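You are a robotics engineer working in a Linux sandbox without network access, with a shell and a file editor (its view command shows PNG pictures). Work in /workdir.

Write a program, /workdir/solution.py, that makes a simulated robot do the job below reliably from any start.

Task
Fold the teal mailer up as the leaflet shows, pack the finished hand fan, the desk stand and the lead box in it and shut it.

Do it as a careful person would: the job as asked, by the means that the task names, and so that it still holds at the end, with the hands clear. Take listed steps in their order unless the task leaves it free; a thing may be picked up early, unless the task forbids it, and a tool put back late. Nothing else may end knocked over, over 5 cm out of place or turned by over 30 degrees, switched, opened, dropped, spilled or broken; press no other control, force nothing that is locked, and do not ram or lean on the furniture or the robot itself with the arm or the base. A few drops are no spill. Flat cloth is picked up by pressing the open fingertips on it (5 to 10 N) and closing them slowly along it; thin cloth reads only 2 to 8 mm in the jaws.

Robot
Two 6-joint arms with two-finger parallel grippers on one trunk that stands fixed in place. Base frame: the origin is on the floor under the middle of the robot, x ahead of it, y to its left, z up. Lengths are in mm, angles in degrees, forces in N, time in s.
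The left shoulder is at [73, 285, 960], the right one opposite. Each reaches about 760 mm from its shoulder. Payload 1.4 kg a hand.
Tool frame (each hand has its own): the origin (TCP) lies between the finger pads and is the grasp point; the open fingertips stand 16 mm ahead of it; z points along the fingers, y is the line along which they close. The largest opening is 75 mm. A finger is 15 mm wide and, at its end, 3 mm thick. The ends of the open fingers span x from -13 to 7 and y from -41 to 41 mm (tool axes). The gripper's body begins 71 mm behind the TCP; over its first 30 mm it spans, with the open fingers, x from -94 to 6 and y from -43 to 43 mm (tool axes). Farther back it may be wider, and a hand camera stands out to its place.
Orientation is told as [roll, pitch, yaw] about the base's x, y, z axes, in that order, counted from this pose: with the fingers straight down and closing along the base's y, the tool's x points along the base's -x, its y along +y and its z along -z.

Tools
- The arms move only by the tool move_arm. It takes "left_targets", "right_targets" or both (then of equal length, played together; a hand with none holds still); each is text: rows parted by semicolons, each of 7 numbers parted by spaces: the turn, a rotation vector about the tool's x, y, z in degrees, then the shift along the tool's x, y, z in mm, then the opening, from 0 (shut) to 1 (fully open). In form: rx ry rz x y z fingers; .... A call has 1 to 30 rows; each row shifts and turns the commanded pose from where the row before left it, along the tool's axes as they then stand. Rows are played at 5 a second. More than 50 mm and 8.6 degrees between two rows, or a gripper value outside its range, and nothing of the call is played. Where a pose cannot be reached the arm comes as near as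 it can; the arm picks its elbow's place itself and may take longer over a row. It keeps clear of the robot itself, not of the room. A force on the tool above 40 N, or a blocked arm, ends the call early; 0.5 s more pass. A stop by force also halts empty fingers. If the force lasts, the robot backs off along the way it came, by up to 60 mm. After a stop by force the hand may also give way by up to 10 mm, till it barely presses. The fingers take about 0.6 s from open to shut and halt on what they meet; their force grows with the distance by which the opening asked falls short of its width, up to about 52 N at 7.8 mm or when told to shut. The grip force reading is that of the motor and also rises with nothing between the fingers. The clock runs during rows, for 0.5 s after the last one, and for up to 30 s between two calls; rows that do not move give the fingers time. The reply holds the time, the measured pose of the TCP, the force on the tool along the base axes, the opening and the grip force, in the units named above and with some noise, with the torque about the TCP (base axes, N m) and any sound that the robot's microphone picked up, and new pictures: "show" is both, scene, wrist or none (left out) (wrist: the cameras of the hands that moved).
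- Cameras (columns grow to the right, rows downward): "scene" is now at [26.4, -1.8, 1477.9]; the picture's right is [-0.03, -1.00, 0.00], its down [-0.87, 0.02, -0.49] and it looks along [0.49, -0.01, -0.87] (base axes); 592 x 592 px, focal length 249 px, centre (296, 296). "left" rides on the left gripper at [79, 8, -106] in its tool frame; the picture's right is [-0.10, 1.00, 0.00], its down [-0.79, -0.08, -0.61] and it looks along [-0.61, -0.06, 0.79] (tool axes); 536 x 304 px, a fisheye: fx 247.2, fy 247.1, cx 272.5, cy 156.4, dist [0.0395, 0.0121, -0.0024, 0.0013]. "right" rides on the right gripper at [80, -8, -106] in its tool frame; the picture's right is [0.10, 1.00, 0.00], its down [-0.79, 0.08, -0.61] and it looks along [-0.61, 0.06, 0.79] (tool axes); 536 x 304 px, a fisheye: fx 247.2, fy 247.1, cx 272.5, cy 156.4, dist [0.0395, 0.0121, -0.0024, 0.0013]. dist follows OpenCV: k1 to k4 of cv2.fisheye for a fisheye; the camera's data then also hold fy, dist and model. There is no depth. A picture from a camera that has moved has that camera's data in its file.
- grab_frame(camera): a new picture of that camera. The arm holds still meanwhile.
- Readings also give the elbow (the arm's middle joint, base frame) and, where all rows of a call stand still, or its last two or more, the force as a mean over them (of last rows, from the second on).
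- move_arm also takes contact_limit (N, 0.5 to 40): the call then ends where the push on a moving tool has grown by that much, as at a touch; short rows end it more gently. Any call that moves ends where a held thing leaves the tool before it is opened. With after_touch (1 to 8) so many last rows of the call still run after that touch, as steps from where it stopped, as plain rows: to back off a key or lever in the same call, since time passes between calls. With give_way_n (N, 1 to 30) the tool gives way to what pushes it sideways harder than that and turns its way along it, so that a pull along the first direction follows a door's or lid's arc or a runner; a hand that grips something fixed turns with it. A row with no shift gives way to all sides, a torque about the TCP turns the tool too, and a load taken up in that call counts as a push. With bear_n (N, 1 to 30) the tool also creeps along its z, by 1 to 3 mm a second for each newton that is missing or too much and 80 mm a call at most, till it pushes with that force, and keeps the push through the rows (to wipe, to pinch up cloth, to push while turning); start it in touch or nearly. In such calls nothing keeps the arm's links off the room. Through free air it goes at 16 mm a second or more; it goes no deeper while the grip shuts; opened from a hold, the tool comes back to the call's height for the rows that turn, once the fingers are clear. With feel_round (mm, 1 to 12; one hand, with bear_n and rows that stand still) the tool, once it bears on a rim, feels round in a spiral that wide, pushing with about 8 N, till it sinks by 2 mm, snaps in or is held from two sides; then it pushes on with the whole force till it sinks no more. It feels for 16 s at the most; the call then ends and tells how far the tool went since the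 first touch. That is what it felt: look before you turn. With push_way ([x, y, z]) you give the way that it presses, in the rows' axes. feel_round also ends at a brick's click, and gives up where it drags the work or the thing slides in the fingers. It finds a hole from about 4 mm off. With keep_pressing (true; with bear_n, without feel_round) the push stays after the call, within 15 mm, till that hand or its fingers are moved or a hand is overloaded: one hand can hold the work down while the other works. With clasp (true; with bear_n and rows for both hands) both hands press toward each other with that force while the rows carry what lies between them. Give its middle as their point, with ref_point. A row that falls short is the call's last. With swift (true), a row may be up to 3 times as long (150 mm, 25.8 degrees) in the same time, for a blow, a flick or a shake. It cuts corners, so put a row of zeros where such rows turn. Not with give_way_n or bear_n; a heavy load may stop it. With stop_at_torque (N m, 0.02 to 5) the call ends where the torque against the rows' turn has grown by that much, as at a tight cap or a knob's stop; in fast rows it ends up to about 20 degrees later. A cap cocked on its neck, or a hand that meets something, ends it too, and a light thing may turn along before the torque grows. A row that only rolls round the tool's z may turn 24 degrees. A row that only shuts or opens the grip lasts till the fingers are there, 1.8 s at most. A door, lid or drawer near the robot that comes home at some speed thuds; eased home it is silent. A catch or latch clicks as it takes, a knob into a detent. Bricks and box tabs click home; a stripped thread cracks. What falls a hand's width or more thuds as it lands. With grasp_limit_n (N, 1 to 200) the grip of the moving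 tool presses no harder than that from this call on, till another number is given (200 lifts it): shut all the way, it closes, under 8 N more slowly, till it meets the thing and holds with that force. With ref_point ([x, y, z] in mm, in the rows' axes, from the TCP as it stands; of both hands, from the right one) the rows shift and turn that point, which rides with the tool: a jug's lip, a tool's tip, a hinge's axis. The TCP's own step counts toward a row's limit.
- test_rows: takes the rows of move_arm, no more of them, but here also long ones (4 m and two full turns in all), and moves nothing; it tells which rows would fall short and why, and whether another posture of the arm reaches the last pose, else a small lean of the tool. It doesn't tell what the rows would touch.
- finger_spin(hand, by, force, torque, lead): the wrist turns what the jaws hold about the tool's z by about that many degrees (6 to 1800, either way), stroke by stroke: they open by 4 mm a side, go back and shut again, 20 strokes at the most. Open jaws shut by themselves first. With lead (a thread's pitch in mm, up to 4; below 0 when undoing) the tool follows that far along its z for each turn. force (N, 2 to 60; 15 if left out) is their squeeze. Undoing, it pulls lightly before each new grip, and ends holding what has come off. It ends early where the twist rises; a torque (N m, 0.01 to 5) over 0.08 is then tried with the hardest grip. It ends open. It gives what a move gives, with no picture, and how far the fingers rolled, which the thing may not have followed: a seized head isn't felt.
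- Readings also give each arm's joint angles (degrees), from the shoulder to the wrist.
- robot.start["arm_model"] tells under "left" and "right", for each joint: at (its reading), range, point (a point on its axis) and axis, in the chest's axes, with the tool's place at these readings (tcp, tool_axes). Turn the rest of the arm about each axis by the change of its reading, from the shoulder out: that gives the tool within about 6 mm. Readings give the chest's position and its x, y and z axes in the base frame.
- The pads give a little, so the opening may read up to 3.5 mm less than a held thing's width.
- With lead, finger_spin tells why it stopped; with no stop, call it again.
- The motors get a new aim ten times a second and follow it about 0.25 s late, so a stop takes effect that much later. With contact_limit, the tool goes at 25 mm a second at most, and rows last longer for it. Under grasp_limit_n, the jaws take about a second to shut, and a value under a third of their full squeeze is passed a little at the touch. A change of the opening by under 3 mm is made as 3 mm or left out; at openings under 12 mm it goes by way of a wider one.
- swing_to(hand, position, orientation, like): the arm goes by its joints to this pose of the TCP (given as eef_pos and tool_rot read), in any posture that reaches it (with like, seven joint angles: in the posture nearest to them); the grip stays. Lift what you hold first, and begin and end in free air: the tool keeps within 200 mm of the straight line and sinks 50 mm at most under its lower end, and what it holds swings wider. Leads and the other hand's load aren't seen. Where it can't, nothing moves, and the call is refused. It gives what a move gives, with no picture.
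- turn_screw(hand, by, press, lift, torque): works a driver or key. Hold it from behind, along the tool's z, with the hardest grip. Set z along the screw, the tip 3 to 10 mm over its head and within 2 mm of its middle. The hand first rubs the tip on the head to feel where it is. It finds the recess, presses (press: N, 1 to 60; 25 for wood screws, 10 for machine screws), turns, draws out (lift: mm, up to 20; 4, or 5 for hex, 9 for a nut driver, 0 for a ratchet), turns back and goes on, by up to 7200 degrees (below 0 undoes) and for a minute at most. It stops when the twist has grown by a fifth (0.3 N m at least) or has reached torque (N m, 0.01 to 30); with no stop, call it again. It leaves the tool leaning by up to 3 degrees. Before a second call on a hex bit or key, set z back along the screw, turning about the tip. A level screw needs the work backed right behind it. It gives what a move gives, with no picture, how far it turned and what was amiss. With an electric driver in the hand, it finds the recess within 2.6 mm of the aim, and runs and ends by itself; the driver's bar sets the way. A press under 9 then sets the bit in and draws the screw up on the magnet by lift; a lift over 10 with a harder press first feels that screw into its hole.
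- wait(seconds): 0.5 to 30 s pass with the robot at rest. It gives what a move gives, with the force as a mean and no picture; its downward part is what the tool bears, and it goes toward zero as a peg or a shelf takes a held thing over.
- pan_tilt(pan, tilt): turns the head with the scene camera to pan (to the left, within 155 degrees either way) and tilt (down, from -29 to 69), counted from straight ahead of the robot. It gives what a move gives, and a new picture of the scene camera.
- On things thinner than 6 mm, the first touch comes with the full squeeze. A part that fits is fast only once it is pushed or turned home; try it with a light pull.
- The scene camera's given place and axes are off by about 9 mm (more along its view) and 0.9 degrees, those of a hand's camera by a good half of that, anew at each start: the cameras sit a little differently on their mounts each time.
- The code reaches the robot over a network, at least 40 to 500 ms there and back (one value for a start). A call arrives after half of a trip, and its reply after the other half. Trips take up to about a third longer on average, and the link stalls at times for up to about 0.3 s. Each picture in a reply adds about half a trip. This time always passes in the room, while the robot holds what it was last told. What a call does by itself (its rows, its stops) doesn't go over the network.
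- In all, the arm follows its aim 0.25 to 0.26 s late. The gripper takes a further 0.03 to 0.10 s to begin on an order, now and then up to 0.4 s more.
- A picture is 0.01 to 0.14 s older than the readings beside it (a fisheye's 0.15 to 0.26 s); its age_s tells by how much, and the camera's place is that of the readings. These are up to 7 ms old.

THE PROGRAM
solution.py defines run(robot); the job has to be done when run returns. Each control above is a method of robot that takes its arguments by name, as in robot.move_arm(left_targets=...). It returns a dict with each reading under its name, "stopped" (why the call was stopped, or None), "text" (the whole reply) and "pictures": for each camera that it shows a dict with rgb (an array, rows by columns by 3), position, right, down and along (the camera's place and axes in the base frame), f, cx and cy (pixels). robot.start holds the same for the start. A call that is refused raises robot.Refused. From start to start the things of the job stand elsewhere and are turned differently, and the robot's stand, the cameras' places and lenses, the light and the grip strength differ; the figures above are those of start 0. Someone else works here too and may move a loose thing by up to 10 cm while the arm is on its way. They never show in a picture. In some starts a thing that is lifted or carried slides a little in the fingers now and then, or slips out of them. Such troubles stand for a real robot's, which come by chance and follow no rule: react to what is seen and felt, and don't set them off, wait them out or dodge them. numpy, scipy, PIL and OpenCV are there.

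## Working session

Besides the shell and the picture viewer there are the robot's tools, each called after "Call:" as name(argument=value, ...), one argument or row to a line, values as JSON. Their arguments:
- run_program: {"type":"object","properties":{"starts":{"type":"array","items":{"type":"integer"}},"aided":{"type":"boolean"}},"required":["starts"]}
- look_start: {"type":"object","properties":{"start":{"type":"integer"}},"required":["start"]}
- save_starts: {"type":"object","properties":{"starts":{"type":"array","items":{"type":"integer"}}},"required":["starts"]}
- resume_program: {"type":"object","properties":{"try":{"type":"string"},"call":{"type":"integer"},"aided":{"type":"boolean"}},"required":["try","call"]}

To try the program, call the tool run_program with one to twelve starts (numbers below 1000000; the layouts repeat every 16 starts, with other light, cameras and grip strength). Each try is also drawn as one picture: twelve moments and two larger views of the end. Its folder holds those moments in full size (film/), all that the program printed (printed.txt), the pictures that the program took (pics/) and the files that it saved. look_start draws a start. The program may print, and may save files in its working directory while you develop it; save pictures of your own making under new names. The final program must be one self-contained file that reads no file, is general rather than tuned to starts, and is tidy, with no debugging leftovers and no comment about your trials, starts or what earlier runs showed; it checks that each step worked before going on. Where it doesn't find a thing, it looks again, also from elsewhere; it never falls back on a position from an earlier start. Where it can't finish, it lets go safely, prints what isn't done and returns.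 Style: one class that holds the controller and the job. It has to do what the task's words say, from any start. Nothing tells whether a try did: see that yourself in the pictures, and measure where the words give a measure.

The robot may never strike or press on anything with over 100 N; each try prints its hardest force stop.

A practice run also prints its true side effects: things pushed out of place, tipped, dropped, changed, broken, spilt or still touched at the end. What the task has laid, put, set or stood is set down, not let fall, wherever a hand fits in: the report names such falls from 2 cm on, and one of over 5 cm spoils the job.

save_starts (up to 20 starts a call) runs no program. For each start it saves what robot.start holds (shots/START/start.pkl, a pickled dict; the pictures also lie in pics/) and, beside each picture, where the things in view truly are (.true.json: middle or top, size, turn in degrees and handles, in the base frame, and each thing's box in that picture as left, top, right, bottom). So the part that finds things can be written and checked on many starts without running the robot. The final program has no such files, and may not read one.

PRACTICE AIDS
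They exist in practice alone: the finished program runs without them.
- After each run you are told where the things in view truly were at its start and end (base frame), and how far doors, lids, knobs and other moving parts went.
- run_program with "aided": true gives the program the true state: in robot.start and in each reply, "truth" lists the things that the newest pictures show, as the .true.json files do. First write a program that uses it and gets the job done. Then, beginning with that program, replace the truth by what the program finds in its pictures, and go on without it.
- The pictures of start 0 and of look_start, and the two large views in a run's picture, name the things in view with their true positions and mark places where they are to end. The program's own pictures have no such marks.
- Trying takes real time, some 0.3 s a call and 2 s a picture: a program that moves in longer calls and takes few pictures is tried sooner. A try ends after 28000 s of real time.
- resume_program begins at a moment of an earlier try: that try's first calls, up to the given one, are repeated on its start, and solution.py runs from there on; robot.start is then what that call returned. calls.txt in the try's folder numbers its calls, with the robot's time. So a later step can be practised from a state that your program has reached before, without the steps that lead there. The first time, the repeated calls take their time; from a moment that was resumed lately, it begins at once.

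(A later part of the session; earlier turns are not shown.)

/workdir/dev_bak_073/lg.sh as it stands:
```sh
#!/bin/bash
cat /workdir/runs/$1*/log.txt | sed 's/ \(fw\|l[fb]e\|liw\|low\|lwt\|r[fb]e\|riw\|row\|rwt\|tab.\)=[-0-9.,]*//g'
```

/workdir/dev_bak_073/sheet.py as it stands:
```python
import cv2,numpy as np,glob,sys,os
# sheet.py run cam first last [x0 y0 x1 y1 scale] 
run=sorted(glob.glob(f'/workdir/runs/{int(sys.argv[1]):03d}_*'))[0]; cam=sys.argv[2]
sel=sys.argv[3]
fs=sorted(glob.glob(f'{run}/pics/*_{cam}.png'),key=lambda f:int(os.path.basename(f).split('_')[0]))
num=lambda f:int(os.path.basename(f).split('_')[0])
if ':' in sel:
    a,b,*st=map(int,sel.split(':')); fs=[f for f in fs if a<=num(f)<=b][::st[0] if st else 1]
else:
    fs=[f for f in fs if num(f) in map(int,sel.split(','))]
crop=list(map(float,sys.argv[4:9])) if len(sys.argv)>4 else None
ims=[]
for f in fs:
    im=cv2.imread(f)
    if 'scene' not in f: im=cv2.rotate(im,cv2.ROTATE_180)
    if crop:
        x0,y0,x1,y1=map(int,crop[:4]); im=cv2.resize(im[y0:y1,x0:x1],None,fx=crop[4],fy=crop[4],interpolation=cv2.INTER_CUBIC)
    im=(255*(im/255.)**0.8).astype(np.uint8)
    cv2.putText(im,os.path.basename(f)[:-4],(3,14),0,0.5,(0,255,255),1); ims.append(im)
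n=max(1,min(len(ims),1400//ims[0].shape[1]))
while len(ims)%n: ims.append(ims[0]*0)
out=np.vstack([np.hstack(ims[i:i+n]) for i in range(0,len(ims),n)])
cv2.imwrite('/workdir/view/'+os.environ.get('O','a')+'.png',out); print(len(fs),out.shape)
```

```bash
cd /workdir; cat dev/g2.py dev/g7.py
```

```text
    # ------------------------------------------------------------------ hand poses in the box frame

    def way(self, hand, point, lean, opening=None, push=(0, 0, 0), spot=TIP):
        """A waypoint that is told as for the left hand, and mirrored for the right one.

        The lean is (outward, toward the robot, camera turned outward); the spot of the tool
        comes to the point.
        """
        mirror = vec(1, SIDE[hand], 1)
        R = lean if np.ndim(lean) == 2 else leaning(*lean)
        return self.at(mirror * point, R * mirror * mirror[:, None], opening, mirror * push, mirror * spot)

    def go(self, hand, *points, **options):
        return self.move(**{hand: [self.way(hand, *point) for point in points]}, **options)

    def hold(self, hand, point, lean, force=11):
        """Press the box's floor down with the shut fingertips."""
        x, y = point
        self.go(hand, ((x, y + 40, 100), lean, 0), step=40)
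        self.land(hand, (x, y, 3), lean, 0, TIP)
        self.go(hand, ((x, y, 3), lean, 0, (0, 0, -force)), step=6)
        self.held = hand, (x, y), lean, force

    def let_go(self):
        hand, (x, y), lean, _ = self.held
        self.go(hand, ((x, y, 3), lean), ((x, y + 40, 100), lean), step=35)
        self.held = None

    def land(self, hand, point, lean, opening, spot, force=4):
        """Bring a spot of the tool down on what lies at a point, slowly at the end."""
        point, free = vec(*point), (0, 0, 0)
        self.go(hand, (point + 28 * Z, lean, opening, free, spot), step=22)
        self.go(hand, (point + 11 * Z, lean, opening, free, spot), step=9)
        self.go(hand, (point, lean, opening, (0, 0, -force), spot), step=3.5)

    def pry_wing(self, hand, lean, force):
        """Bend a flat wing by a fingertip that presses on its cut edge, so that it stays a little off the table."""
        def way(a, push, beyond=0.0):
            return vec(206, 101.7, 0) + (56.3 + beyond) * vec(0, cosd(a), sind(a)), lean, 1, push, OUTER_TIP

        self.land(hand, way(0, 0, 8)[0], lean, 1, OUTER_TIP, 1.5)
        self.go(hand, way(0, -2.5 * Z, 5), way(0, -force * Y - 2.5 * Z), step=4)
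        self.go(hand, *[way(a, -force * (1 - a / 90) * Y + Z * min(a / 8, 1.5)) for a in np.linspace(0, 26, 9)[1:]], step=4)
        self.call('wait', seconds=1)
        self.note_step('pried', hand, OUTER_TIP)
        self.go(hand, way(22, -0.4 * force * Y), way(18, (0, 0, 0), 14), step=6)
        self.note_step('left', hand, OUTER_TIP)

    def scoop_wing(self, hand, lean):
        """Get the outer finger under a wing and raise it between the two."""
        def way(a, push, radius):
            return vec(206, 101.7, 0) + radius * vec(0, cosd(a), sind(a)), lean, 0.4, push, (0, 15, 16)

        self.land(hand, way(0, 0, 65)[0], lean, 0.4, (0, 15, 16), 1.5)
        self.go(hand, way(0, -2 * Z, 59), way(0, -5 * Y - 2 * Z, 54), step=4)
        self.go(hand, *[way(a, (a / 14 - 5) * Y + Z * min(a / 8, 1.5), 54 - a / 4.5) for a in np.linspace(0, 48, 9)[1:]], step=4)
        self.note_step('scooped', hand, (0, 15, 16))

    def carry(self, x, y, yaw, grip):
        """Slide the mailer to a place with both hands, which are on it at the given waypoints."""
        def spots():
            return np.array([self.to_base(self.where(hand))[:2] for hand in HANDS])

        first, start = spots(), np.r_[self.origin[:2], self.yaw]
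        aim = now = start
        for _ in range(3):
            rest = vec(x, y, yaw) - now
            if np.linalg.norm(rest * (1, 1, 3)) < 6:
                break
            ways = {hand: [] for hand in HANDS}
            for *place, self.yaw in np.linspace(aim, aim + rest, 2 + int(abs(rest[2]) / 6))[1:]:
                self.origin = vec(*place, TABLE)
                for hand in HANDS:
                    p, R, opening, push = grip(hand)
                    drag = p - (ways[hand] or [self.goal[hand]])[-1][0]
                    ways[hand].append((p, R, opening, push + 3.5 * drag / (np.linalg.norm(drag) + 2)))
            self.move(**ways, step=10)
            aim, last = aim + rest, spots()
            spin = np.angle(complex(*(last[1] - last[0])) / complex(*(first[1] - first[0])), deg=True)
            now = np.r_[last.mean(0) + turn(Z, spin)[:2, :2] @ (start[:2] - first.mean(0)), start[2] + spin]
            self.debug('carried', now)
        self.origin, self.yaw = vec(*now[:2], TABLE), now[2]
        self.move(**{hand: [grip(hand)] for hand in HANDS}, step=10)

    def both(self, *points, **options):
        return self.move(**{hand: [self.way(hand, *point) for point in points] for hand in HANDS}, **options)

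    def slide_box(self, x, y):
        """Slide the mailer over the table under the shut fingertips of both hands."""
        def way(hand, out, height, force=0):
            lean = turn(Z, -SIDE[hand] * self.yaw) @ leaning(20, 5, 78)
            return self.way(hand, (along[hand], 150 + out, height), lean, 0, -force * Z)

        def both(*points, step):
            self.move(**{hand: [way(hand, *point) for point in points] for hand in HANDS}, step=step)

        most = -15 if self.angles.get('back') else 105
        along = {hand: np.clip(305 - self.to_base((0, 150 * SIDE[hand], 0))[0], -15, most) for hand in HANDS}
        both((50, 110), step=40)
        both((0, 32), step=22)
        both((0, 15), step=9)
        both((0, 3, 5), step=3.5)
        self.carry(x, y, 0, lambda hand: way(hand, 0, 3, 5))
        both((0, 3), (50, 110), step=25)
        self.locate()
        self.note_step('slid', 'left')

    def place_box(self, place):
        """Slide the mailer till it lies at a place, square to the robot."""
        for _ in range(3):
            if np.linalg.norm(self.origin - place) < 14 and abs(self.yaw) < 4:
                return
            self.slide_box(*place[:2])

    def relax(self, hand):
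        """Take the hand's present pose as its goal, so that it no longer pulls."""
        self.move(**{hand: [(*self.pose(hand), None, np.zeros(3))]})

    @staticmethod
    def on_wing(wall, wing, twist, opening=0.0, push=(0, 0, 0), back=0.0, lid=0.0):
        """The waypoint of a hand that has the lid by a wing, at these angles of back wall and wing."""
        R = turn(Z, -twist) @ turn(X, -90) @ DOWN
        point = vec(0, 101.7, 0) + turn(X, wing) @ (vec(73, 36 if twist < 10 else 30, 0) - back * R[:, 2])
        T = turn(Y, -wall - lid)
        return vec(64 + 65 * cosd(wall), 0, 1.5 + 65 * sind(wall)) + T @ point, T @ turn(X, wing) @ R, opening, push, (0, 0, 4)

    @staticmethod
    def on_front_wall(wall, opening=0.0, push=(0, 0, 0), back=0.0, tilt=0.0, flat=0.0):
        """The waypoint of a hand that has the front wall, with the floor tilted up about the back wall's crease."""
        R = turn(Y, tilt + wall - 90) @ leaning(33, 0, 90)
        point = vec(64, 0, 1.5) + turn(Y, tilt) @ (vec(-128, 68, 0) + 44 * vec(-cosd(wall - flat), 0, sind(wall - flat)))
        return point - back * R[:, 2], R, opening, push, (0, 0, 4)

    def pinch(self, point, *hands, widest=6):
        """Shut the fingers at a waypoint, and tell whether card is between them."""
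        self.move(**{hand: [self.way(hand, *point)] * 4 for hand in hands}, grasp_limit_n=200)
        if min(self.reading[hand + '_grasp_force'] for hand in hands) < 15:
            self.call('wait', seconds=1)
        return all(1 < self.reading[hand + '_opening'] < widest for hand in hands)

    def take_wing(self, hand):
        """Pry up one of the lid's wings and pinch it."""
        way = self.on_wing
        self.hold(OTHER[hand], (190, 70), (25, 15, 60))
        twist = np.interp(self.origin[0], (315, 385), (-12, -20))
        steep = way(0, 73, twist)[1]
        for force in (10.5, 0, 12, 0, 9, 13):
            self.go(hand, ((197, 170, 70), steep, 1, (0, 0, 0), OUTER_TIP), step=40)
            if force:
                self.pry_wing(hand, steep, force)
            self.scoop_wing(hand, steep)
            self.go(hand, way(0, 58, twist, 0.2, back=14), way(0, 58, twist, 0.2), step=6)
            if self.pinch(way(0, 58, twist), hand):
                self.note_step('pinch', hand)
                self.let_go()
                return twist
            self.go(hand, way(0, 58, twist, 0.4, back=40), step=15)
            self.locate()
        raise Failed('the wing was missed')

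    def lift_back_wall(self, hand, twist):
        """Raise lid and back wall half way, and take the wing anew with the hand turned for the rest."""
        way = self.on_wing
        self.go(hand, *[way(a, np.interp(a, (20, 45, 65), (58, 45, 30)), twist,
                            push=min(a / 25, 2 + a / 60) * vec(-sind(a), 0, cosd(a))) for a in np.linspace(5, 60, 12)], step=12)
        self.call('wait', seconds=3)
        self.note_step('bw 60', hand)
        self.go(hand, way(42, 35, twist), way(42, 35, twist, 0.16), way(42, 35, twist, 0.16), way(42, 32, 21, 0.16, back=-10), step=10)
        if not self.pinch(way(42, 32, 21, back=-10), hand):
            raise Failed('the wing slipped')
        self.note_step('regrip', hand, cam=1)

    def draw_out(self, hand):
        """Slide the mailer away from the robot, into the room that the raised lid has left."""
        def way(wall, opening=0.0, back=0.0):
            return self.on_wing(wall, np.interp(wall, (45, 65, 90), (30, 15, -3)), 21, opening, back=back)

        self.go(hand, *[way(a) for a in (54, 66, 78, 88)], step=12)
        self.call('wait', seconds=3)
        self.go(hand, way(70), way(50), way(48, 0.5), way(48, 0.5), way(48, 0.5, 60), step=16)
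        self.let_go()
        self.angles.update({'back': 46, hand + '_wing': 22})
        self.locate(back=10, **{hand + '_wing': 10})
        self.note_step('half up', hand)
        self.place_box(self.work)
        self.hold(OTHER[hand], (4, 166), (23, 18, -50))
        self.locate(back=6)
        wall = self.angles['back']
        self.go(hand, ((90, 260, 170), (45, 10, 20), 0.7), way(wall, 0.7, 55), step=35)
        self.go(hand, way(wall, 0.7), step=14)
        if not self.pinch(way(wall), hand):
            raise Failed('the wing was missed')
        self.note_step('wing again', hand, cam=1)

    def overbend_back_wall(self, hand):
        """Bend the back wall so far that it springs back to about upright."""
        def way(wall, down, ahead):
            return self.on_wing(wall, np.interp(wall, (45, 65, 90, 150), (30, 15, -3, -12)), 21,
                                push=ahead * vec(-sind(wall), 0, cosd(wall)) - down * Z, lid=np.interp(wall, (135, 160), (0, -7)))

        for part in np.array_split(np.linspace(54, 160, 18), 4):
            self.go(hand, *[way(a, np.interp(a, (70, 95), (0, 7)), 2 + a / 60) for a in part], step=12)
            self.note_step(f'bw {part[-1]:.0f}', hand)
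        self.call('wait', seconds=6)
        self.note_step('held', hand)
        self.go(hand, *[way(a, (a - 80) / 12, 0) for a in (150, 130, 115, 100, 90)], step=18)
        self.note_step('back', hand)

    def raise_back_wall(self, hand):
        twist = self.take_wing(hand)
        self.hold(OTHER[hand], (4, 166), (23, 18, -50))
        self.note_step('holder', OTHER[hand])
        self.lift_back_wall(hand, twist)
        if self.origin[0] < self.work[0] - 18:
            self.draw_out(hand)
        self.overbend_back_wall(hand)
        self.angles.update(back=90)


    # ------------------------------------------------------------------ the job

    def prepare(self):
        self.calibrate()
        self.survey()
        self.mark('surveyed')
        self.clear_room()
        self.rise(*HANDS)
        self.park(*HANDS)
        self.locate()
        self.mark('cleared')
        self.place_box(self.flat_place())

    def fold_walls(self):
        self.raise_back_wall(self.first)
        self.mark('back wall')
        self.raise_front_wall(OTHER[self.first])
        self.shift_box(*self.work[:2] - (10, 0))

    def fold_sides(self):
        first, second = self.first, OTHER[self.first]
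        self.fold_ears(first)
        self.dress_back_wall(first)
        self.roll_side_wall(first)
        self.mark('first side')
        self.hand_over(first)
        self.fold_ears(second)
        self.roll_side_wall(second)
        self.press_side_walls()

    def pack_things(self):
        self.pack(STAND, 42)
        self.pack(LEAD_BOX, -42)
        self.pack(FAN)

    def shut(self):
        self.locate()
        self.hold_side_wall('right')
        self.shift_box(min(440, self.far - 215), -25)
        self.fold_flap('left')
        self.leave_side_wall('right')
        self.locate(flap=10)
        self.mark('flap')
        self.fold_wings()
        self.mark('wings')
        self.tuck_wings()
        self.mark('wings in')
        self.tuck_flap()
        self.press_lid()
        self.park(*HANDS)
```

```bash
cd /workdir; cat dev/g3.py; cat dev/dbg.py; cat dev/lg.sh
```

```text
    def note_grip(self, hand, hinged=True):
        """Note how the hand lies on the front wall, or on a fixed wall, while the floor is on the table."""
        p, R = self.pose(hand)
        R = self.axes().T @ R
        normal = R[:, 1] * np.sign(R[0, 1])
        T = turn(Y, math.degrees(math.atan2(normal[0], normal[2]))) if hinged else np.eye(3)
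        self.grip = hand, T.T @ (self.to_box(p) - FRONT_CREASE), T.T @ R, hinged

    def follow_grip(self):
        """Tell the mailer's place from the hand that holds it."""
        hand, p, R, _ = self.grip
        place, axes = self.pose(hand)
        across = axes @ R.T @ Y
        self.yaw = math.degrees(math.atan2(-across[0], across[1]))
        self.origin = (place - axes @ R.T @ p - self.axes() @ FRONT_CREASE) * (1, 1, 0) + TABLE * Z
        self.debug('  grip says', self.origin, round(self.yaw, 1))

    def steady(self, wall=88, down=8, heel=0):
        """The waypoint of the hand that holds the mailer; heel lifts the left side."""
        _, p, R, hinged = self.grip
        T, H, edge = turn(Y, wall * hinged), turn(X, heel), vec(0, -113 * np.sign(heel), 0)
        return self.at(edge + H @ (FRONT_CREASE + T @ p - edge), H @ T @ R, 0, -down * Z, (0, 0, 0))

    def steer(self, *points, **options):
        return self.move(**{self.grip[0]: points}, **options)

    def shift_box(self, x, y):
        """Slide the mailer to a place by its front wall, square to the robot."""
        self.steer(self.steady(down=2), step=10)
        self.origin, self.yaw = vec(x, y, TABLE), 0.0
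        self.steer(self.steady(down=2), self.steady(), step=14)
        self.locate()
        self.note_grip(self.grip[0], self.grip[3])
        self.steer(self.steady())

    def raise_front_wall(self, hand):
        """Tip the mailer back by its lid, take the front wall, set the floor down and bend the wall past upright."""
        other, way = OTHER[hand], self.on_front_wall
        self.let_go()
        self.origin, self.yaw = self.work + (-40, 10 * SIDE[hand], 0), 0.0
        self.go(other, *[self.on_wing(a, np.interp(a, (38, 80), (25, 0)), 21) for a in (78, 64, 50, 38)], step=14)
        self.note_step('tipped', other)
        away = [self.way(other, *self.on_wing(38, 25, 21, 0.3, back=back)) for back in (0, 0, 50)]
        self.angles.update({'floor': 45, 'back': 85, other + '_wing': 22})
        self.locate(floor=12, back=12)
        tilt = self.angles['floor']
        bend = 56 - tilt
        self.go(hand, way(bend, 0.9, back=80, tilt=tilt, flat=0.8 * bend), step=40)
        self.go(hand, way(bend, 0.9, tilt=tilt, flat=0.8 * bend), step=12)
        self.note_step('round', hand, cam=1)
        if not self.pinch(way(bend, tilt=tilt, flat=0.4 * bend), hand):
            raise Failed('the front wall was missed')
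        self.note_step('front pinch', hand)
        self.move(**{other: away + [self.way(other, (110, 290, 170), (35, 10, 20))]}, step=25)
        self.note_step('released', hand)
        self.go(hand, *[way(90 - (90 - bend) * t / tilt, tilt=t, push=(0, 0, 9 * t / tilt - 9)) for t in np.linspace(tilt, 0, 5)[1:]], step=12)
        self.angles.update({'floor': 0, 'front': 88, other + '_wing': 12})
        self.locate(back=6, **{other + '_wing': 10})
        self.note_grip(hand)
        self.note_step('down', hand)
        self.steer(*[self.steady(a, 9) for a in (90, 100, 108)], step=10)
        self.call('wait', seconds=5)
        self.note_step('fw 120', hand)
        self.steer(self.steady(100, 6), self.steady(90, 4), step=14)
        self.note_step('fw 90', hand)

    def fold_ears(self, hand, far=158):
        """Push the two ears on this hand's side far in, so that they spring back to square."""
        for end, leans, height, ahead in ((1, [(46, 30, -15), (43, 34, -32), (42, 36, -40)], 32, 1.5),
                                          (-1, [(14, 14, 0), (12, 20, 0), (8, 6, 0)], 45, 15)):
            def way(a, radius=44, up=0.0, force=0.0):
                along, inward = vec(-end * sind(a), cosd(a), 0), vec(-end * cosd(a), -sind(a), 0)
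                lean = [np.interp(a, (0, 90, 150), part) for part in zip(*leans)]
                return vec(64 * end, 109.8, height + up) + radius * along - 7 * inward, lean, 0, force * inward

            self.go(hand, ((60 * end, 235, 115), leans[0], 0), ((103 * end, 205, height + 18), leans[0]), step=35)
            aim = far - 22
            self.go(hand, way(-35, 54), *[way(a, force=1 + a / 100) for a in np.linspace(0, aim, 10)], step=14)
            for _ in range(3):
                x, y, _ = (self.where(hand) * (-end, SIDE[hand], 1)) + (64, -109.8, 0)
                short = far - math.degrees(math.atan2(x, y) % (2 * math.pi) + math.asin(ahead / math.hypot(x, y)))
                self.note_step(f'ear {end} {far - short:.0f}', hand)
                if short < 2:
                    break
                aim += min(short, 20)
                self.go(hand, way(aim, force=2.5), step=6)
            self.call('wait', seconds=3)
            self.note_step(f'ear {end}', hand, cam=1)
            self.go(hand, way(120), way(90, up=15), ((0, 185, 95), (25, 24, 0)), step=20)
            self.note_step('ear left', hand)
        self.angles.update({hand + '_back_ear': 90, hand + '_front_ear': 90})

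    def dress_back_wall(self, hand):
        """Set the back wall upright again where folding the ears has pushed it back."""
        way = self.on_wing
        self.steer(self.steady(70))
        self.follow_grip()
        self.go(hand, ((60, 260, 170), (45, 10, 20), 0.7), way(72, 6, 21, 0.7, back=55), step=35)
        self.go(hand, way(72, 6, 21, 0.7), step=14)
        self.pinch(way(72, 6, 21), hand)
        self.note_step('wing', hand)
        self.go(hand, *[way(a, -4, 21, push=2 * vec(-sind(a), 0, cosd(a))) for a in np.linspace(80, 100, 4)], step=12)
        self.call('wait', seconds=4)
        self.go(hand, *[way(a, -4, 21, 0.8) for a in (100, 100, 92, 84)], step=12)
        self.go(hand, way(84, -4, 21, 0.8, back=65), ((50, 230, 160), (55, 15, 10), 0.8), ((0, 280, 120), (52, 10, 0), 0), step=25)
        self.angles.update({'back': 86, hand + '_wing': 3})
        self.note_step('dressed', hand)

    def roll_side_wall(self, hand):
        """Raise a side panel, roll its inner wall over the ears and squeeze it home."""
        def way(outer, top, lean, opening=0.0, reach=43.0, force=0.0, off=3.0):
            angles = outer + top * vec(0, 0.5, 1)
            along = np.array([vec(0, cosd(a), sind(a)) for a in angles])
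            normal = np.cross(X, along[2])
            point = vec(-22, 113.3, 1.5) + vec(65, 6.7, reach) @ along - off * normal
            return point, (lean, 18, 0), opening, force * normal, (0, -37.5 * opening, 16)

        lean = (52, 10, 0)
        self.go(hand, ((-35, 280, 110), lean, 0), step=35)
        self.steer(self.steady(70, 1, 8 * SIDE[hand]), step=14)
        self.go(hand, ((-35, 275, 14), lean), ((-35, 228, 12), lean), step=14)
        self.note_step('under', hand, cam=1)
        self.move(**{hand: [self.way(hand, (-35, 222, 22), lean)], self.grip[0]: [self.steady(70, down=7)]}, step=10)
        self.note_step('lowered', hand, cam=1)
        self.go(hand, way(25, 6, 52, off=10), way(45, 18, 50, off=6), way(65, 28, 42, force=1), step=12)
        self.note_step('65', hand)
        self.go(hand, way(82, 38, 32, force=1), step=12)
        self.steer(self.steady(90, down=9), step=12)
        self.follow_grip()
        self.go(hand, way(90, 55, 18, 0.5, force=1.5), step=12)
        self.note_step('90', hand)
        self.go(hand, way(90, 75, 2, 0.9, force=2), way(90, 95, -12, 1, force=3), step=10)
        self.note_step('over', hand, cam=1)
        self.go(hand, way(90, 110, -12, 1, force=4), way(90, 122, -10, 0.95, force=4), step=8)
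        self.note_step('astride', hand, cam=1)
        final = (-22, 110, 24), (0, 18, 0), 0, (0, 0, -3)
        self.go(hand, *[((-22, y, z), (lean, 18, 0), opening, (0, 0, -3))
                        for y, z, lean, opening in ((103, 32, -9, 0.8), (104, 29, -7, 0.62), (106, 26, -4, 0.42), (108, 24, -2, 0.22))], step=8)
        self.note_step('closing', hand, cam=1)
        self.go(hand, final, final, final, step=8)
        self.note_step('squeezed', hand)
        press = (-22, 110, 27), (0, 18, 0), 0, (0, 0, -21)
        self.go(hand, press, step=8)
        heard = ''.join(self.go(hand, press, press, grasp_limit_n=limit)['text'] for limit in (14, 9))
        self.note_step(f'pressed {heard.count("click")}', hand)
        self.move(**{hand: [(*self.pose(hand), 0, np.zeros(3))]}, grasp_limit_n=200, step=12)
        self.angles.update({f'{hand}_{part}': 90 for part in ('outer', 'top', 'inner')})
        self.note_step('relaxed', hand)

    def hand_over(self, hand):
        """Hold the mailer by the finished side wall, and let go of the front wall."""
        other = OTHER[hand]
        self.follow_grip()
        self.note_grip(hand, hinged=False)
        self.steer(self.steady())
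        self.go(other, self.on_front_wall(90, 0.3), self.on_front_wall(90, 0.3), self.on_front_wall(90, 0.3, back=50), step=20)
        self.note_step('handed over', hand)

    def press_side_walls(self):
        """Let go of both side walls and press on their tops, so that the tabs sit deep in their slots."""
        lean = (0, 18, 0)
        self.follow_grip()
        self.both(*[((-22, 110, 26), lean, 0.4)] * 2, ((-22, 110, 95), lean, 0.4), ((-12, 110, 92), lean, 0), step=20)
        self.both(((-10, 110, 76), lean), step=8)
        self.both(((-10, 110, 69), lean, 0, (0, 0, -6)), ((-10, 110, 69), lean, 0, (0, 0, -20)), step=4)
        self.note_step('pressed', 'right')
        self.both(((-10, 110, 69), lean), ((-20, 130, 120), lean, 1), step=15)
        self.both(((-20, 280, 130), (0, 10, 70)), step=35)
        self.angles.update(front=90, back=90)
        self.locate()
import pickle, time, base64
np.set_printoptions(precision=1, suppress=True, linewidth=200)
_log=open('log.txt','w')
def print(*a):
    _log.write(' '.join(map(str,a))+'\n'); _log.flush()
KEEP=None
class Dev(MailerJob):
    ncall=0; tough=1
    def __init__(s,robot,state=None):
        s.truth={}; s.rec=[]; s.snaps={}
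        super().__init__(robot); s.note(robot.start)
        if state:
            s.__dict__.update(pickle.loads(base64.b64decode(state)))
    def note(s,r):
        for t in r.get('truth') or []: s.truth[t['name'].replace('teal mailer ','').replace('finished ','')]=dict(t,t=r.get('t'),n=s.ncall+1)
    def snap(s):
        s.snaps[s.ncall]=pickle.dumps({k:v for k,v in s.__dict__.items() if k not in('robot','reading','rec','snaps')})
    def call(s,control,**a):
        r=super().call(control,**a); s.note(r); s.ncall+=1
        extra=[l for l in r['text'].split('\n') if not l.startswith(('t:','left_','right_','chest','head','left joints','right joints','stops so far'))]
        if r.get('stopped') or (extra and control!='grab_frame'): print('  #',s.ncall,re.sub(r'the commanded pose is now the measured one|.the readings are from after the stop.|approached as far as the arm can: |the force on the tool passed its limit','',' '.join(extra) or r.get('stopped'))[:150])
        s.rec.append(dict(n=s.ncall,control=control,args=a,cmd=dict(s.command),goal=dict(s.goal),push=dict(s.push),heading=dict(s.heading),r={k:v for k,v in r.items() if k!='pictures'},pics={k:{a:b for a,b in v.items() if a!='rgb'} for k,v in r.get('pictures',{}).items()},box=(s.origin,s.yaw)))
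        if (r.get('stopped') and 'force' in r['stopped'] or 'out of reach' in r['text']) and not getattr(s,'tough',0): raise RuntimeError('stop')
        return r
    def mark(s,tag):
        s.snap(); print('== MARK',tag,'call',s.ncall,'t',s.reading['t'])
        want={'back wall':{'back wall':72},'fold_walls':{'back wall':70,'front wall':70},'first side':{f'{s.first} inner wall':75,f'{s.first} outer wall':80},
              'fold_sides':{'right inner wall':75,'left inner wall':75,'right outer wall':80,'left outer wall':80},'flap':{'tuck flap':45},'wings':{'left lid wing':40,'right lid wing':40},
              'wings in':{'left lid wing':75,'right lid wing':75,'lid':18}}.get(tag,{})
        for k,v in want.items():
            if s.truth and s.truth[k]['n']>s.ncall-4 and s.truth[k]['now']<v and getattr(s,'strict',1): raise RuntimeError(f'{tag}: {k} {s.truth[k]["now"]}')
    def save(s):
        pickle.dump(dict(rec=s.rec,snaps=s.snaps),open('rec.pkl','wb'))
    def ang(s,tag=''):
        t=s.reading['t']; m=s.truth.get('teal mailer')
        if not m: return
        short=lambda n:''.join(w[0] for w in n.split())
        print(f'[{s.ncall}]',tag,'| box',*(int(v) for v in m['centre']),int(m['yaw']+90),m['tilt'],' '.join(f"{short(n)}={v['now']:.0f}" for n,v in sorted(s.truth.items()) if 'now' in v and v['t']==t and abs(v['now'])>=1))
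    def rep(s,h,spot=(0,0,16)):
        p,R=s.pose(h); g,G=s.goal[h]
        return f"{h[0]} {s.where(h,spot)} e={s.axes().T@(p+R@vec(*spot)-g-G@vec(*spot))} r={np.linalg.norm(to_rotvec(R@G.T)):.1f} F={s.axes().T@vec(*s.reading[h+'_wrist_force'])} o={s.reading[h+'_opening']}"
    def note_step(s,tag,hand,spot=(0,0,16),cam=None):
        s.call('grab_frame',camera='scene'); n=s.ncall
        if cam or getattr(s,'wrist',0): s.call('grab_frame',camera=hand)
        s.snap()
        if not s.truth: return print(f"[{s.ncall}] {tag}:",s.rep(hand))
        m=s.truth['teal mailer']; short=lambda n:''.join(w[0] for w in n.split()).replace('llw','lwing').replace('rlw','rwing')
        t=s.reading['t']
        print(f"[{s.ncall} {t:.0f}s] {tag}:",s.rep(hand,vec(*spot)*vec(1,SIDE[hand],1)),'| box',*(int(v) for v in m['centre']),int(m['yaw']+90),m['tilt'],' '.join(f"{short(k)}={v['now']:.0f}" for k,v in sorted(s.truth.items()) if 'now' in v and v.get('n',0)>=n and abs(v['now'])>=2),s.tabs())
    def tabs(s):
        out=''
        for h in HANDS:
            try: a=np.cumsum([s.truth[f'{h} {n}']['now'] for n in ('outer wall','wall top','inner wall')])
            except KeyError: continue
            if a[2]>240: out+=f" tab{h[0]}={113.3+vec(65,6.7,67)@np.cos(np.radians(a)):.1f},{1.5+vec(65,6.7,67)@np.sin(np.radians(a)):.1f}"
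        return out
    def debug(s,*a): print(*a)
    def truebox(s):
        m=s.truth['teal mailer']; s.origin=vec(*m['centre'][:2],TABLE)+getattr(s,'dO',0); s.yaw=m['yaw']+90+getattr(s,'dY',0)
    def located(s,shown,belied,doubts):
        m=s.truth.get('teal mailer')
        if not m: return print('  locate',s.origin[:2],round(s.yaw,1),round(shown,2),round(belied,2),{k:round(s.angles[k]) for k in doubts})
        yaw=m['yaw']+90; o=vec(*m['centre'][:2],TABLE)+turn(Z,yaw)@vec(-64*(1-cosd(m['tilt'])),0,0)
        def tr(k): return m['tilt'] if k=='floor' else s.truth.get({'front':'front wall','back':'back wall','flap':'tuck flap'}.get(k,k.replace('_wing',' lid wing').replace('_',' ')),{}).get('now',0)
        print(f'  locate[{s.ncall}] d=',(s.origin-o-getattr(s,'dO',0))[:2],round(s.yaw-yaw-getattr(s,'dY',0),1),'q',round(shown,2),round(belied,2),' '.join(f"{k}={tr(k):.0f}{s.angles[k]-tr(k):+.0f}" for k in doubts))
    def spotted(s,name,pic,x,shown,belied):
        t=s.truth.get(name)
        if not t: return print('  spot',name,pic['name'],x,round(shown,2),round(belied,2))
        per=360 if name==FAN else 180
        print(f'  spot[{s.ncall}]',name,pic['name'],x,'d=',x[:2]-t['centre'][:2]-getattr(s,'dO',vec(0,0))[:2],round((x[2]-t['yaw']+per/2)%per-per/2,1),'q',round(shown,2),round(belied,2))
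    def survey(s):
        if s.truth: s.tie()
        super().survey()
    def items(s):
        if not s.truth: return
        m=s.truth['teal mailer']; A=turn(Z,m['yaw']+90)
        print('   items',{n[-4:]:(*((vec(*s.truth[n]['centre'])-vec(*m['centre'][:2],740))@A).round().astype(int).tolist(),int(s.truth[n]['yaw']-m['yaw']-90),s.truth[n]['tilt']) for n in SHAPES if n in s.truth})
    def two(s,tag,cam=None):
        s.note_step(tag,'left',(0,37.5*s.opening['left']+1,16),cam); print('       ',s.rep('right',(0,-37.5*s.opening['right']-1,16)))
    def tie(s):
        m=s.truth['teal mailer']; s.dO=s.origin-vec(*m['centre'][:2],TABLE); s.dY=s.yaw-m['yaw']-90; print('tie',s.dO,s.dY)
def run(robot):
    s=Dev(robot,globals().get('STATE'))
    try: exp(s)
    except Exception:
        import traceback,sys; e=sys.exc_info(); print('EXC',repr(e[1]),[f'{f.name}:{f.lineno}' for f in traceback.extract_tb(e[2])])
    s.mark('end'); s.save()
#!/bin/bash
# lg.sh RUNPREFIX [tail n] [grep pattern]
for d in $(ls -d /workdir/runs/$1 2>/dev/null || ls -d /workdir/runs/$1*); do echo "#### $(basename $d)"; 
cat $d/log.txt | grep -E "${3:-.}" | tail -${2:-1000} | sed -E 's/ +/ /g; s/\[ /[/g; s/(-?[0-9]+)\.[0-9]? /\1 /g; s/(-?[0-9]+)\.[0-9]? ?\]/\1]/g; s/ r=[0-9.]+//; s/ 74[0-9] / /' | { if [ -n "$S" ]; then sed -E 's/ (fw|l[fb]e|liw|low|lwt|r[fb]e|riw|row|rwt|tab.)=[-0-9.,]*//g'; else cat; fi; } | cut -c1-${W:-190}; done
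```

```bash
cd /workdir; dev/lg.sh 078_start10 22; dev/lg.sh 078_start0 40 'bw|held|back:|regrip|pinch|holder|wing again|half' | head -14;  dev/lg.sh 078_start5 40 'bw|held|back:|regrip|pinch|holder|wing again|half' | head -14; dev/lg.sh 078_start7 40 'bw|held|back:|regrip|pinch|holder|wing again|half' | head -14
```

```text
#### 078_start10
[147 230s] regrip: r [172 -116 100] e=[15 -7 8] F=[6 -1 0] o=2 | box 383 105 -3 0 bw=29 l=14 rwing=33 
[149 233s] bw 79: r [100 -122 140] e=[12 -2 7] F=[5 -2 4] o=2 | box 382 105 -3 0 l=18 rwing=6 
[151 235s] bw 110: r [34 -122 137] e=[14 -1 9] F=[3 -7 9] o=2 | box 382 105 -3 0 l=40 rwing=-4 
[153 238s] bw 135: r [-9 -120 111] e=[19 -0 12] F=[0 -9 10] o=2 | box 382 106 -4 0 l=61 rwing=-6 
 # 154 stopped in row 8 (right hand): the arm was blocked; 
[156 242s] bw 160: r [-27 -117 95] e=[-0 -1 -3] F=[0 -1 1] o=2 | box 381 109 -5 0 rwing=-11 
[158 248s] held: r [-27 -117 95] e=[-0 -1 -3] F=[-0 -2 0] o=2 | box 381 109 -5 0 rwing=-11 
[160 252s] back: r [86 -119 139] e=[21 0 4] F=[1 -3 2] o=2 | box 378 110 -6 0 l=43 rwing=-4 
== MARK back wall call 160 t 252.2
[163 257s] tipped: r [157 -112 76] e=[-7 6 -13] F=[-4 0 1] o=2 | box 322 123 791 -1 40 low=2 l=34 rwing=22 
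 locate[164] d= [2 -3 ] 1 q 0.95 0.05 floor=40+2 back=29+35
[168 264s] round: l [-61 62 109] e=[-4 0 0] F=[-1 1 -1] o=67 | box 321 123 794 -1 41 bw=40 low=2 l=34 rwing=22 
[170 266s] front pinch: l [-45 58 123] e=[8 -3 11] F=[-1 -1 3] o=2 | box 326 123 799 -1 47 bw=46 fw=5 low=2 l=34 rwing=22 
[172 269s] released: l [-45 58 122] e=[8 -2 10] F=[-0 -0 0] o=2 | box 323 123 796 -3 48 bw=47 fw=3 low=2 
 locate[174] d= [1 -0] -0 q 0.76 0.04 back=43+31 right_wing=3-11
[175 272s] down: l [-64 50 30] e=[-2 6 -4] F=[-1 -0 6] o=2 | box 304 137 -1 0 bw=43 fw=89 l=36 rwing=3 
[178 280s] fw 120: l [-54 50 27] e=[0 0 -1] F=[-1 -0 7] o=2 | box 304 138 -2 0 bw=43 fw=108 l=36 rwing=3 
[180 281s] fw 90: l [-67 50 30] e=[-3 -0 -0] F=[0 -0 2 ] o=2 | box 305 139 -1 0 bw=43 fw=90 l=36 rwing=3 
 locate[183] d= [3 -1 ] -0 q 0.74 0.05 
== MARK fold_walls call 184 t 285.3
EXC RuntimeError('fold_walls: back wall 43.7') ['run:1656', 'exp:1663', 'mark:1603']
== MARK end call 184 t 285.3
#### 078_start0
[213 371s] ear -1 155: l [-33 78 43 ] e=[-4 -4 -2 ] F=[-1 2 -0] o=0 | box 379 -43 0 0 bw=71 fw=87 lbe=91 lfe=145 lwing=11 
[215 372s] ear -1 163: l [-37 76 42] e=[-8 -5 -2] F=[-1 2 0] o=0 | box 379 -43 0 0 bw=71 fw=87 lbe=91 lfe=151 lwing=11 
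[218 376s] ear -1: l [-38 76 42] e=[-8 -5 -2] F=[-1 2 0] o=0 | box 379 -42 0 0 bw=71 fw=87 lbe=91 lfe=152 lwing=11 
[220 379s] ear left: l [1 186 92] e=[1 1 -2] F=[2 0 -0] o=0 | box 379 -42 0 0 bw=71 fw=87 lbe=91 lfe=88 lwing=11 
[225 387s] wing: l [102 119 124] e=[-0 -1 -4] F=[-1 -1 0] o=2 | box 379 -44 0 0 bw=69 fw=68 lbe=91 lwing=8 l=3 
[230 401s] dressed: l [-0 278 118] e=[-0 -1 -1] F=[-0 0 1] o=0 | box 379 -44 -1 0 bw=87 fw=68 l=5 rbe=-9 
[235 406s] under: l [-38 227 10] e=[-3 -0 -1] F=[1 1 -1] o=0 | box 381 -49 753 1 5 bw=87 fw=67 lbe=91 lfe=88 rbe=-9 row=2 rwt=2 
[238 408s] lowered: l [-30 225 17] e=[4 3 -4] F=[1 2 -0] o=0 | box 378 -47 -1 0 bw=86 fw=69 lbe=91 lfe=88 liw=7 low=8 lwt=7 rbe=-9 
[240 412s] 65: l [-26 141 107] e=[-4 -0 -2] F=[0 1 -1] o=0 | box 378 -46 -1 0 bw=86 fw=69 lbe=91 lfe=88 liw=5 lwing=5 low=70 lwt=6 
[250 421s] astride: l [-32 108 48] e=[-9 4 -7] F=[-0 -3 1] o=71 | box 381 -42 0 0 bw=86 fw=88 lbe=89 lfe=89 liw=46 lwing=5 low=88 lwt=88 
[253 423s] closing: l [-24 105 26] e=[-2 -2 2] F=[-0 -0 6] o=16 | box 381 -43 0 0 bw=86 fw=88 lbe=91 lfe=90 liw=98 lwing=5 low=90 lwt=73 tabl=96.7,2.2
[255 425s] squeezed: l [-24 108 25] e=[-2 -1 1] F=[0 -2 4] o=8 | box 382 -43 0 0 bw=86 fw=88 lbe=90 lfe=90 liw=112 lwing=5 low=90 lwt=68 tabl=107.1,2.0
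[259 430s] pressed 2: l [-21 107 24] e=[0 -2 -2] F=[0 -0 14] o=9 | box 382 -43 0 0 bw=87 fw=88 lbe=90 lfe=90 liw=100 lwing=5 low=90 lwt=80 tabl=107.2,0.7
#### 078_start5
[118 184s] bw 110: r [13 -125 126] e=[-6 -4 -1] F=[0 -4 11] o=2 | box 372 38 -3 0 l=17 rwing=-9 
[120 187s] bw 135: r [-51 -119 92] e=[-23 1 -6 ] F=[-5 -6 13] o=2 | box 375 39 -2 0 lbe=-2 rwing=-12 
[122 189s] bw 160: r [-70 -118 62] e=[-13 2 4] F=[-3 -8 12] o=2 | box 377 39 -1 0 lbe=-12 rbe=-12 rwing=-12 
[124 196s] held: r [-72 -118 59] e=[-15 2 1] F=[-2 -5 9 ] o=2 | box 377 39 -2 0 lbe=-23 rbe=-23 rwing=-13 
[126 200s] back: r [63 -118 140 ] e=[-1 1 4] F=[-2 1 0] o=2 | box 380 40 -1 2 lbe=-9 lfe=2 low=2 l=6 rbe=-9 rwing=-6 
[134 213s] round: l [-68 61 98] e=[-1 -0 0] F=[-1 1 0] o=67 | box 348 47 784 2 36 bw=69 rbe=-8 rwing=25 
[136 215s] front pinch: l [-53 52 115] e=[9 -8 13] F=[-0 -1 0] o=2 | box 349 47 788 2 41 bw=73 fw=12 rbe=-8 rwing=26 
[138 218s] released: l [-54 53 114] e=[8 -8 12] F=[0 -0 -0] o=2 | box 346 48 785 1 42 bw=74 fw=12 lbe=-3 rwing=4 
[141 220s] down: l [-64 49 32] e=[3 1 -2] F=[-1 -0 2 ] o=2 | box 340 57 2 0 bw=72 fw=88 lbe=-6 l=3 rwing=4 
[144 228s] fw 120: l [-53 49 29] e=[0 0 -1] F=[-2 -0 6] o=2 | box 340 57 2 0 bw=72 fw=108 lbe=-6 l=3 rwing=4 
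[146 230s] fw 90: l [-68 50 32] e=[-4 1 -0] F=[-0 -0 2] o=2 | box 341 59 2 0 bw=72 fw=90 lbe=-6 l=3 rwing=4 
[153 240s] ear 1 136: r [33 -80 39] e=[5 2 7] F=[-1 -0 1] o=0 | box 371 44 -1 0 bw=73 fw=88 l=3 rbe=134 rwing=4 
[155 242s] ear 1 154: r [45 -74 34] e=[6 -2 2] F=[-1 -1 2] o=0 | box 371 44 0 0 bw=71 fw=88 l=3 rbe=149 rwing=4 
#### 078_start7
[135 262s] bw 79: r [96 -123 137] e=[7 -3 4] F=[6 -1 1] o=2 | box 388 41 -1 3 low=2 l=6 rwing=6 
[137 266s] bw 110: r [18 -129 124] e=[-1 -9 -3] F=[2 -10 7] o=2 | box 386 42 -2 1 rwing=-3 
[139 269s] bw 135: r [-38 -129 88] e=[-9 -8 -10] F=[-2 -9 9] o=2 | box 380 45 -4 0 lbe=-4 rbe=-4 rwing=-11 
[141 273s] bw 160: r [-56 -129 61] e=[-0 -9 3] F=[-3 -11 14] o=2 | box 380 46 -4 0 lbe=-16 rbe=-16 rwing=-12 
[143 280s] held: r [-59 -129 58 ] e=[-2 -9 -0] F=[-2 -8 10] o=2 | box 381 46 -4 0 lbe=-28 rbe=-28 rwing=-13 
[145 284s] back: r [65 -126 135] e=[0 -6 -0 ] F=[-2 -1 1] o=2 | box 382 46 -4 2 lbe=-13 l=2 rbe=-13 rwing=-3 
[153 300s] round: l [-74 64 87] e=[-3 3 -3] F=[-0 1 0] o=67 | box 362 66 779 0 33 bw=71 rbe=-10 rwing=24 
[155 303s] front pinch: l [-55 54 109] e=[12 -7 13] F=[-0 -1 -1] o=2 | box 364 65 784 0 40 fw=13 rbe=-9 rwing=25 
[157 307s] released: l [-55 55 108] e=[11 -6 12] F=[0 -0 -0] o=2 | box 364 66 783 0 40 bw=78 fw=13 lbe=-4 rwing=6 
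[160 311s] down: l [-66 56 31] e=[4 -0 -3] F=[-0 -0 3] o=2 | box 358 68 -1 0 bw=75 fw=88 lbe=-9 rwing=6 
[163 320s] fw 120: l [-55 56 29] e=[0 -0 -1] F=[-1 -0 8] o=2 | box 358 68 -1 0 bw=75 fw=108 lbe=-9 rwing=6 
[165 323s] fw 90: l [-68 55 31] e=[-2 -0 -0] F=[1 1 5] o=2 | box 359 69 -1 0 bw=75 fw=90 lbe=-9 rwing=6 
[172 336s] ear 1 141: r [37 -79 46] e=[9 3 14] F=[-1 -1 2] o=0 | box 377 43 0 0 bw=69 fw=87 rbe=138 rwing=6 
```

```bash
cd /workdir; cat dev/g5.py; cat dev/all.py; cat dev/sheet.py
```

```text
    # ------------------------------------------------------------------ shutting

    @staticmethod
    def on_lid(lid, point):
        """A point of the lid's frame (from its crease outward, left, inward) in the box frame."""
        return vec(64.5, 0, 66.5) + turn(Y, -90 - lid) @ point

    def hold_side_wall(self, hand):
        """Pinch a finished side wall from above."""
        lean = (0, 25, 0)
        self.go(hand, ((-55, 200, 130), lean, 0.4), ((-48, 112, 95), lean, 0.4), step=35)
        self.go(hand, ((-40, 112, 72), lean, 0.4), ((-30, 111, 40), lean, 0.4), step=14)
        self.pinch(((-30, 110, 40), lean, 0), hand, widest=13)
        self.note_grip(hand, hinged=False)
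        self.note_step('side wall', hand)

    def leave_side_wall(self, hand):
        lean = (0, 25, 0)
        self.relax(hand)
        self.go(hand, *[((-30, 111, 40), lean, 0.35)] * 2, ((-50, 112, 100), lean, 0.35), ((-50, 200, 130), lean), step=18)

    def fold_flap(self, hand):
        """Pinch the tuck flap from its side and fold it in, while the lid leans back."""
        def way(lid, flap, opening=0.0, force=0.0, back=0.0):
            R = turn(Z, -8) @ turn(X, -90) @ DOWN
            point = vec(124.7, 0, 0) + turn(Y, -flap) @ (vec(24, 58, 0) - back * R[:, 2])
            return self.on_lid(lid, point), turn(Y, -90 - lid - flap) @ R, opening, force * vec(cosd(lid), 0, sind(lid))

        self.go(hand, ((45, 260, 215), (60, 10, 10), 0.6), way(1, 0, 0.6, back=70), step=35)
        self.go(hand, way(1, 0, 0.6), step=14)
        self.pinch(way(1, 0), hand)
        self.note_step('flap', hand)
        for part in (((-3, 20), (-6, 40), (-10, 60)), ((-14, 80), (-18, 100), (-22, 118))):
            self.go(hand, *[way(lid, flap, force=2 + flap / 35) for lid, flap in part], step=14)
            self.note_step(f'flap {part[-1]}', hand)
        self.call('wait', seconds=4)
        self.note_step('held', hand)
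        self.go(hand, way(-8, 90, force=2), way(0, 68), way(0, 64, 0.45), way(0, 64, 0.45), way(0, 64, 0.45, back=75), step=16)
        self.angles.update(flap=67)
        self.note_step('released', hand)

    def at_wing(self, lid, wing, hand, opening=0.0, force=0.0, down=0.0, back=0.0, off=0.0, twist=21):
        R = turn(X, hand) @ turn(Z, -twist) @ turn(X, -90) @ DOWN
        point = vec(80, 101.7, 0) + turn(X, wing) @ vec(0, 33, -1.5 - off) - back * R[:, 2]
        T = turn(Y, -90 - lid)
        push = force * T @ turn(X, wing) @ Z - down * Z
        return self.on_lid(lid, point), turn(Y, -90 - 0.2 * lid) @ R, opening, push, (0, 37.5 * opening + 1, 16)

    def fold_wings(self):
        """Fold both wings in a pinch, and push them on past square with the outer fingers."""
        way = self.at_wing
        self.both(((0, 270, 170), (45, 10, 20), 0.7), way(1, 2, 2, 0.7, back=50, off=25), step=35)
        self.both(way(1, 2, 2, 0.7, off=25), step=14)
        self.pinch(way(1, 2, 2), *HANDS)
        self.two('wings')
        self.both(*[way(lid, a, a, down=1.5) for lid, a in ((1, 20), (2, 40), (3, 55), (4, 68))], step=14)
        self.both(*[way(5 + 8 * t, 70 + 28 * t, 68 - 30 * t, 0.1 + 0.5 * t, 3 + 4 * t, 1.5) for t in np.linspace(0, 0.5, 5)], step=10)
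        self.call('wait', seconds=3)
        self.two('held')
        self.both(way(2, 60, 45, 0.6, off=10), way(2, 45, 35, 0.6, off=25, back=45), step=14)
        self.both(((10, 250, 200), (45, 10, 30), 0.7), step=30)
        self.angles.update(left_wing=57, right_wing=57)
        self.locate(left_wing=12, right_wing=12, lid=6)

    def astride(self, lid, wing, width=55, force=0.0, press=0.0, out=0.0, lean=15):
        """The waypoint of a hand that has one finger on a wing and the other on the back of the lid."""
        R = turn(X, -lean) @ turn(Z, -45) @ np.column_stack([X, Z, -Y])
        point = vec(88, 101.7 + out, 0) + turn(X, wing) @ vec(0, 33, -1.5)
        T = turn(Y, -90 - lid)
        return self.on_lid(lid, point), T @ R, width / 75, T @ vec(0, -force, press), (5, width / 2 + 1, 16)

    def tuck_wings(self):
        """Hold both wings in and draw the lid down till they are caught inside the side walls."""
        way = self.astride
        self.both(way(2, 65, out=45), step=30)
        self.both(way(2, 65, force=1), way(2, 80, force=3), way(2, 98, force=5, lean=18), step=8)
        self.two('in')
        self.both(way(8, 98, 42, 5, 1, lean=20), way(20, 98, 40, 5, 2, lean=22), step=8)
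        self.two('20')
        self.both(way(32, 98, 40, 5, 2, lean=25), way(42, 98, 40, 5, 2.5, lean=25), step=8)
        self.two('42')
        self.both(way(56, 110, 40, 2, 2, lean=25), way(66, 110, 40, 2, 2.5, lean=25), step=8)
        self.call('wait', seconds=3)
        self.two('66')
        self.both(way(50, 100, 52, lean=25), way(42, 70, 55, out=35, lean=25), step=12)
        self.both(((-10, 230, 190), (20, 10, 80), 0.8), step=30)
        self.angles.update(left_wing=86, right_wing=86, lid=30)
        self.origin = self.to_base((-20, 0, 0))
        self.locate(left_wing=8, right_wing=8, lid=10, flap=10)

    def on_flap(self, lid, along, width, force=0.0, press=0.0):
        """The waypoint of a hand that has one finger on the tuck flap and the other on the back of the lid."""
        push = turn(Y, -90 - lid) @ (-force * unit((along, 0, 18)) + press * Z)
        return self.way('left', self.on_lid(lid, vec(along, 0, 36)), leaning(5, lid - 45, 90), width / 75, push,
                        (0, -width / 2 - 1, 16))

    def tuck_flap(self):
        """Bend the flap in till it passes the front wall, while the other hand backs the box, and press the lid home."""
        def backstop(force):
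            return self.way('right', (73, 15, 40), lean, 0, (-force, 0, 0))

        way, lean, force = self.on_flap, (48, -4, 25), 5
        behind = [self.way('right', point, lean, 0) for point in ((90, 170, 110), (100, 25, 48))]
        self.move(left=[way(20, 150, 54)], right=behind, step=30)
        self.move(left=[way(30, 150, 54), way(42, 150, 54, press=1)], right=[backstop(0), backstop(0.5)], step=9)
        self.note_step('A', 'left')
        self.move(left=[way(43, 130, 54, 2, 1), way(45, 107, 52, force, 1.5)], right=[backstop(1.5), backstop(2.5)], step=8)
        for lid in (47, 50, 52, 54):
            x, _, z = self.where('left', (0, -27, 16)) - self.on_lid(0, (0, 0, 0))
            excess = math.hypot(x, z) - 113
            self.note_step(f'rho {excess:.0f} force {force:.1f}', 'left')
            if abs(excess) < 2 and lid > 50:
                break
            force = np.clip(force + 0.3 * excess, 2, 13)
            self.move(left=[way(lid, 107, 52, force, 1.5)], step=8)
        self.move(left=[way(62, 107, 52, force, 2)], step=8)
        self.note_step('62', 'left')
        self.move(left=[way(70, 107, 52, force, 2)], step=8)
        self.note_step('70', 'left', cam=1)
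        self.move(left=[way(73, 120, 58, 1, 2), way(73, 130, 62, 0, 1)], right=[backstop(0)], step=8)
        self.move(left=[way(66, 137, 62), way(50, 140, 62)], step=12)
        self.move(left=[self.way('left', (-35, 200, 170), (15, 0, 30), 0)], right=behind[::-1], step=25)
        self.angles.update(lid=66, flap=100)
        self.locate(lid=15, flap=15)
        self.note_step('off', 'left')

    def press_lid(self):
        lean = (15, 0, 30)
        self.go('left', ((-30, 10, 140), lean, 0), step=25)
        self.go('left', ((-25, 0, 110), lean), ((-30, 0, 68), lean, 0, (0, 0, -3)), step=8)
        self.note_step('pressed 3', 'left')
        self.go('left', ((-30, 0, 68), lean, 0, (0, 0, -9)), step=8)
        self.call('wait', seconds=5)
        self.note_step('pressed 9', 'left')
        self.go('left', ((-30, 0, 100), lean), ((-40, 200, 150), lean), step=20)
        self.angles.update(lid=90, flap=90)
def exp(s):
    for stage in (s.prepare,s.fold_walls,s.fold_sides,s.pack_things,s.shut):
        stage(); s.mark(stage.__name__)
    s.call('wait',seconds=5); s.note_step('end','left'); s.items()
import cv2,numpy as np,glob,sys,os
# sheet.py run cam first last [x0 y0 x1 y1 scale] 
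run=sorted(glob.glob(f"/workdir/runs/{sys.argv[1]}*"))[0]; cam=sys.argv[2]
sel=sys.argv[3]
fs=sorted(glob.glob(f'{run}/pics/*_{cam}.png'),key=lambda f:int(os.path.basename(f).split('_')[0]))
num=lambda f:int(os.path.basename(f).split('_')[0])
if ':' in sel:
    a,b,*st=map(int,sel.split(':')); fs=[f for f in fs if a<=num(f)<=b][::st[0] if st else 1]
else:
    fs=[f for f in fs if num(f) in map(int,sel.split(','))]
crop=list(map(float,sys.argv[4:9])) if len(sys.argv)>4 else None
ims=[]
for f in fs:
    im=cv2.imread(f)
    if 'scene' not in f: im=cv2.rotate(im,cv2.ROTATE_180)
    if crop:
        x0,y0,x1,y1=map(int,crop[:4]); im=cv2.resize(im[y0:y1,x0:x1],None,fx=crop[4],fy=crop[4],interpolation=cv2.INTER_CUBIC)
    im=(255*(im/255.)**0.8).astype(np.uint8)
    cv2.putText(im,os.path.basename(f)[:-4],(3,14),0,0.5,(0,255,255),1); ims.append(im)
n=max(1,min(len(ims),1400//ims[0].shape[1]))
while len(ims)%n: ims.append(ims[0]*0)
out=np.vstack([np.hstack(ims[i:i+n]) for i in range(0,len(ims),n)])
cv2.imwrite('/workdir/view/'+os.environ.get('O','a')+'.png',out); print(len(fs),out.shape)
```

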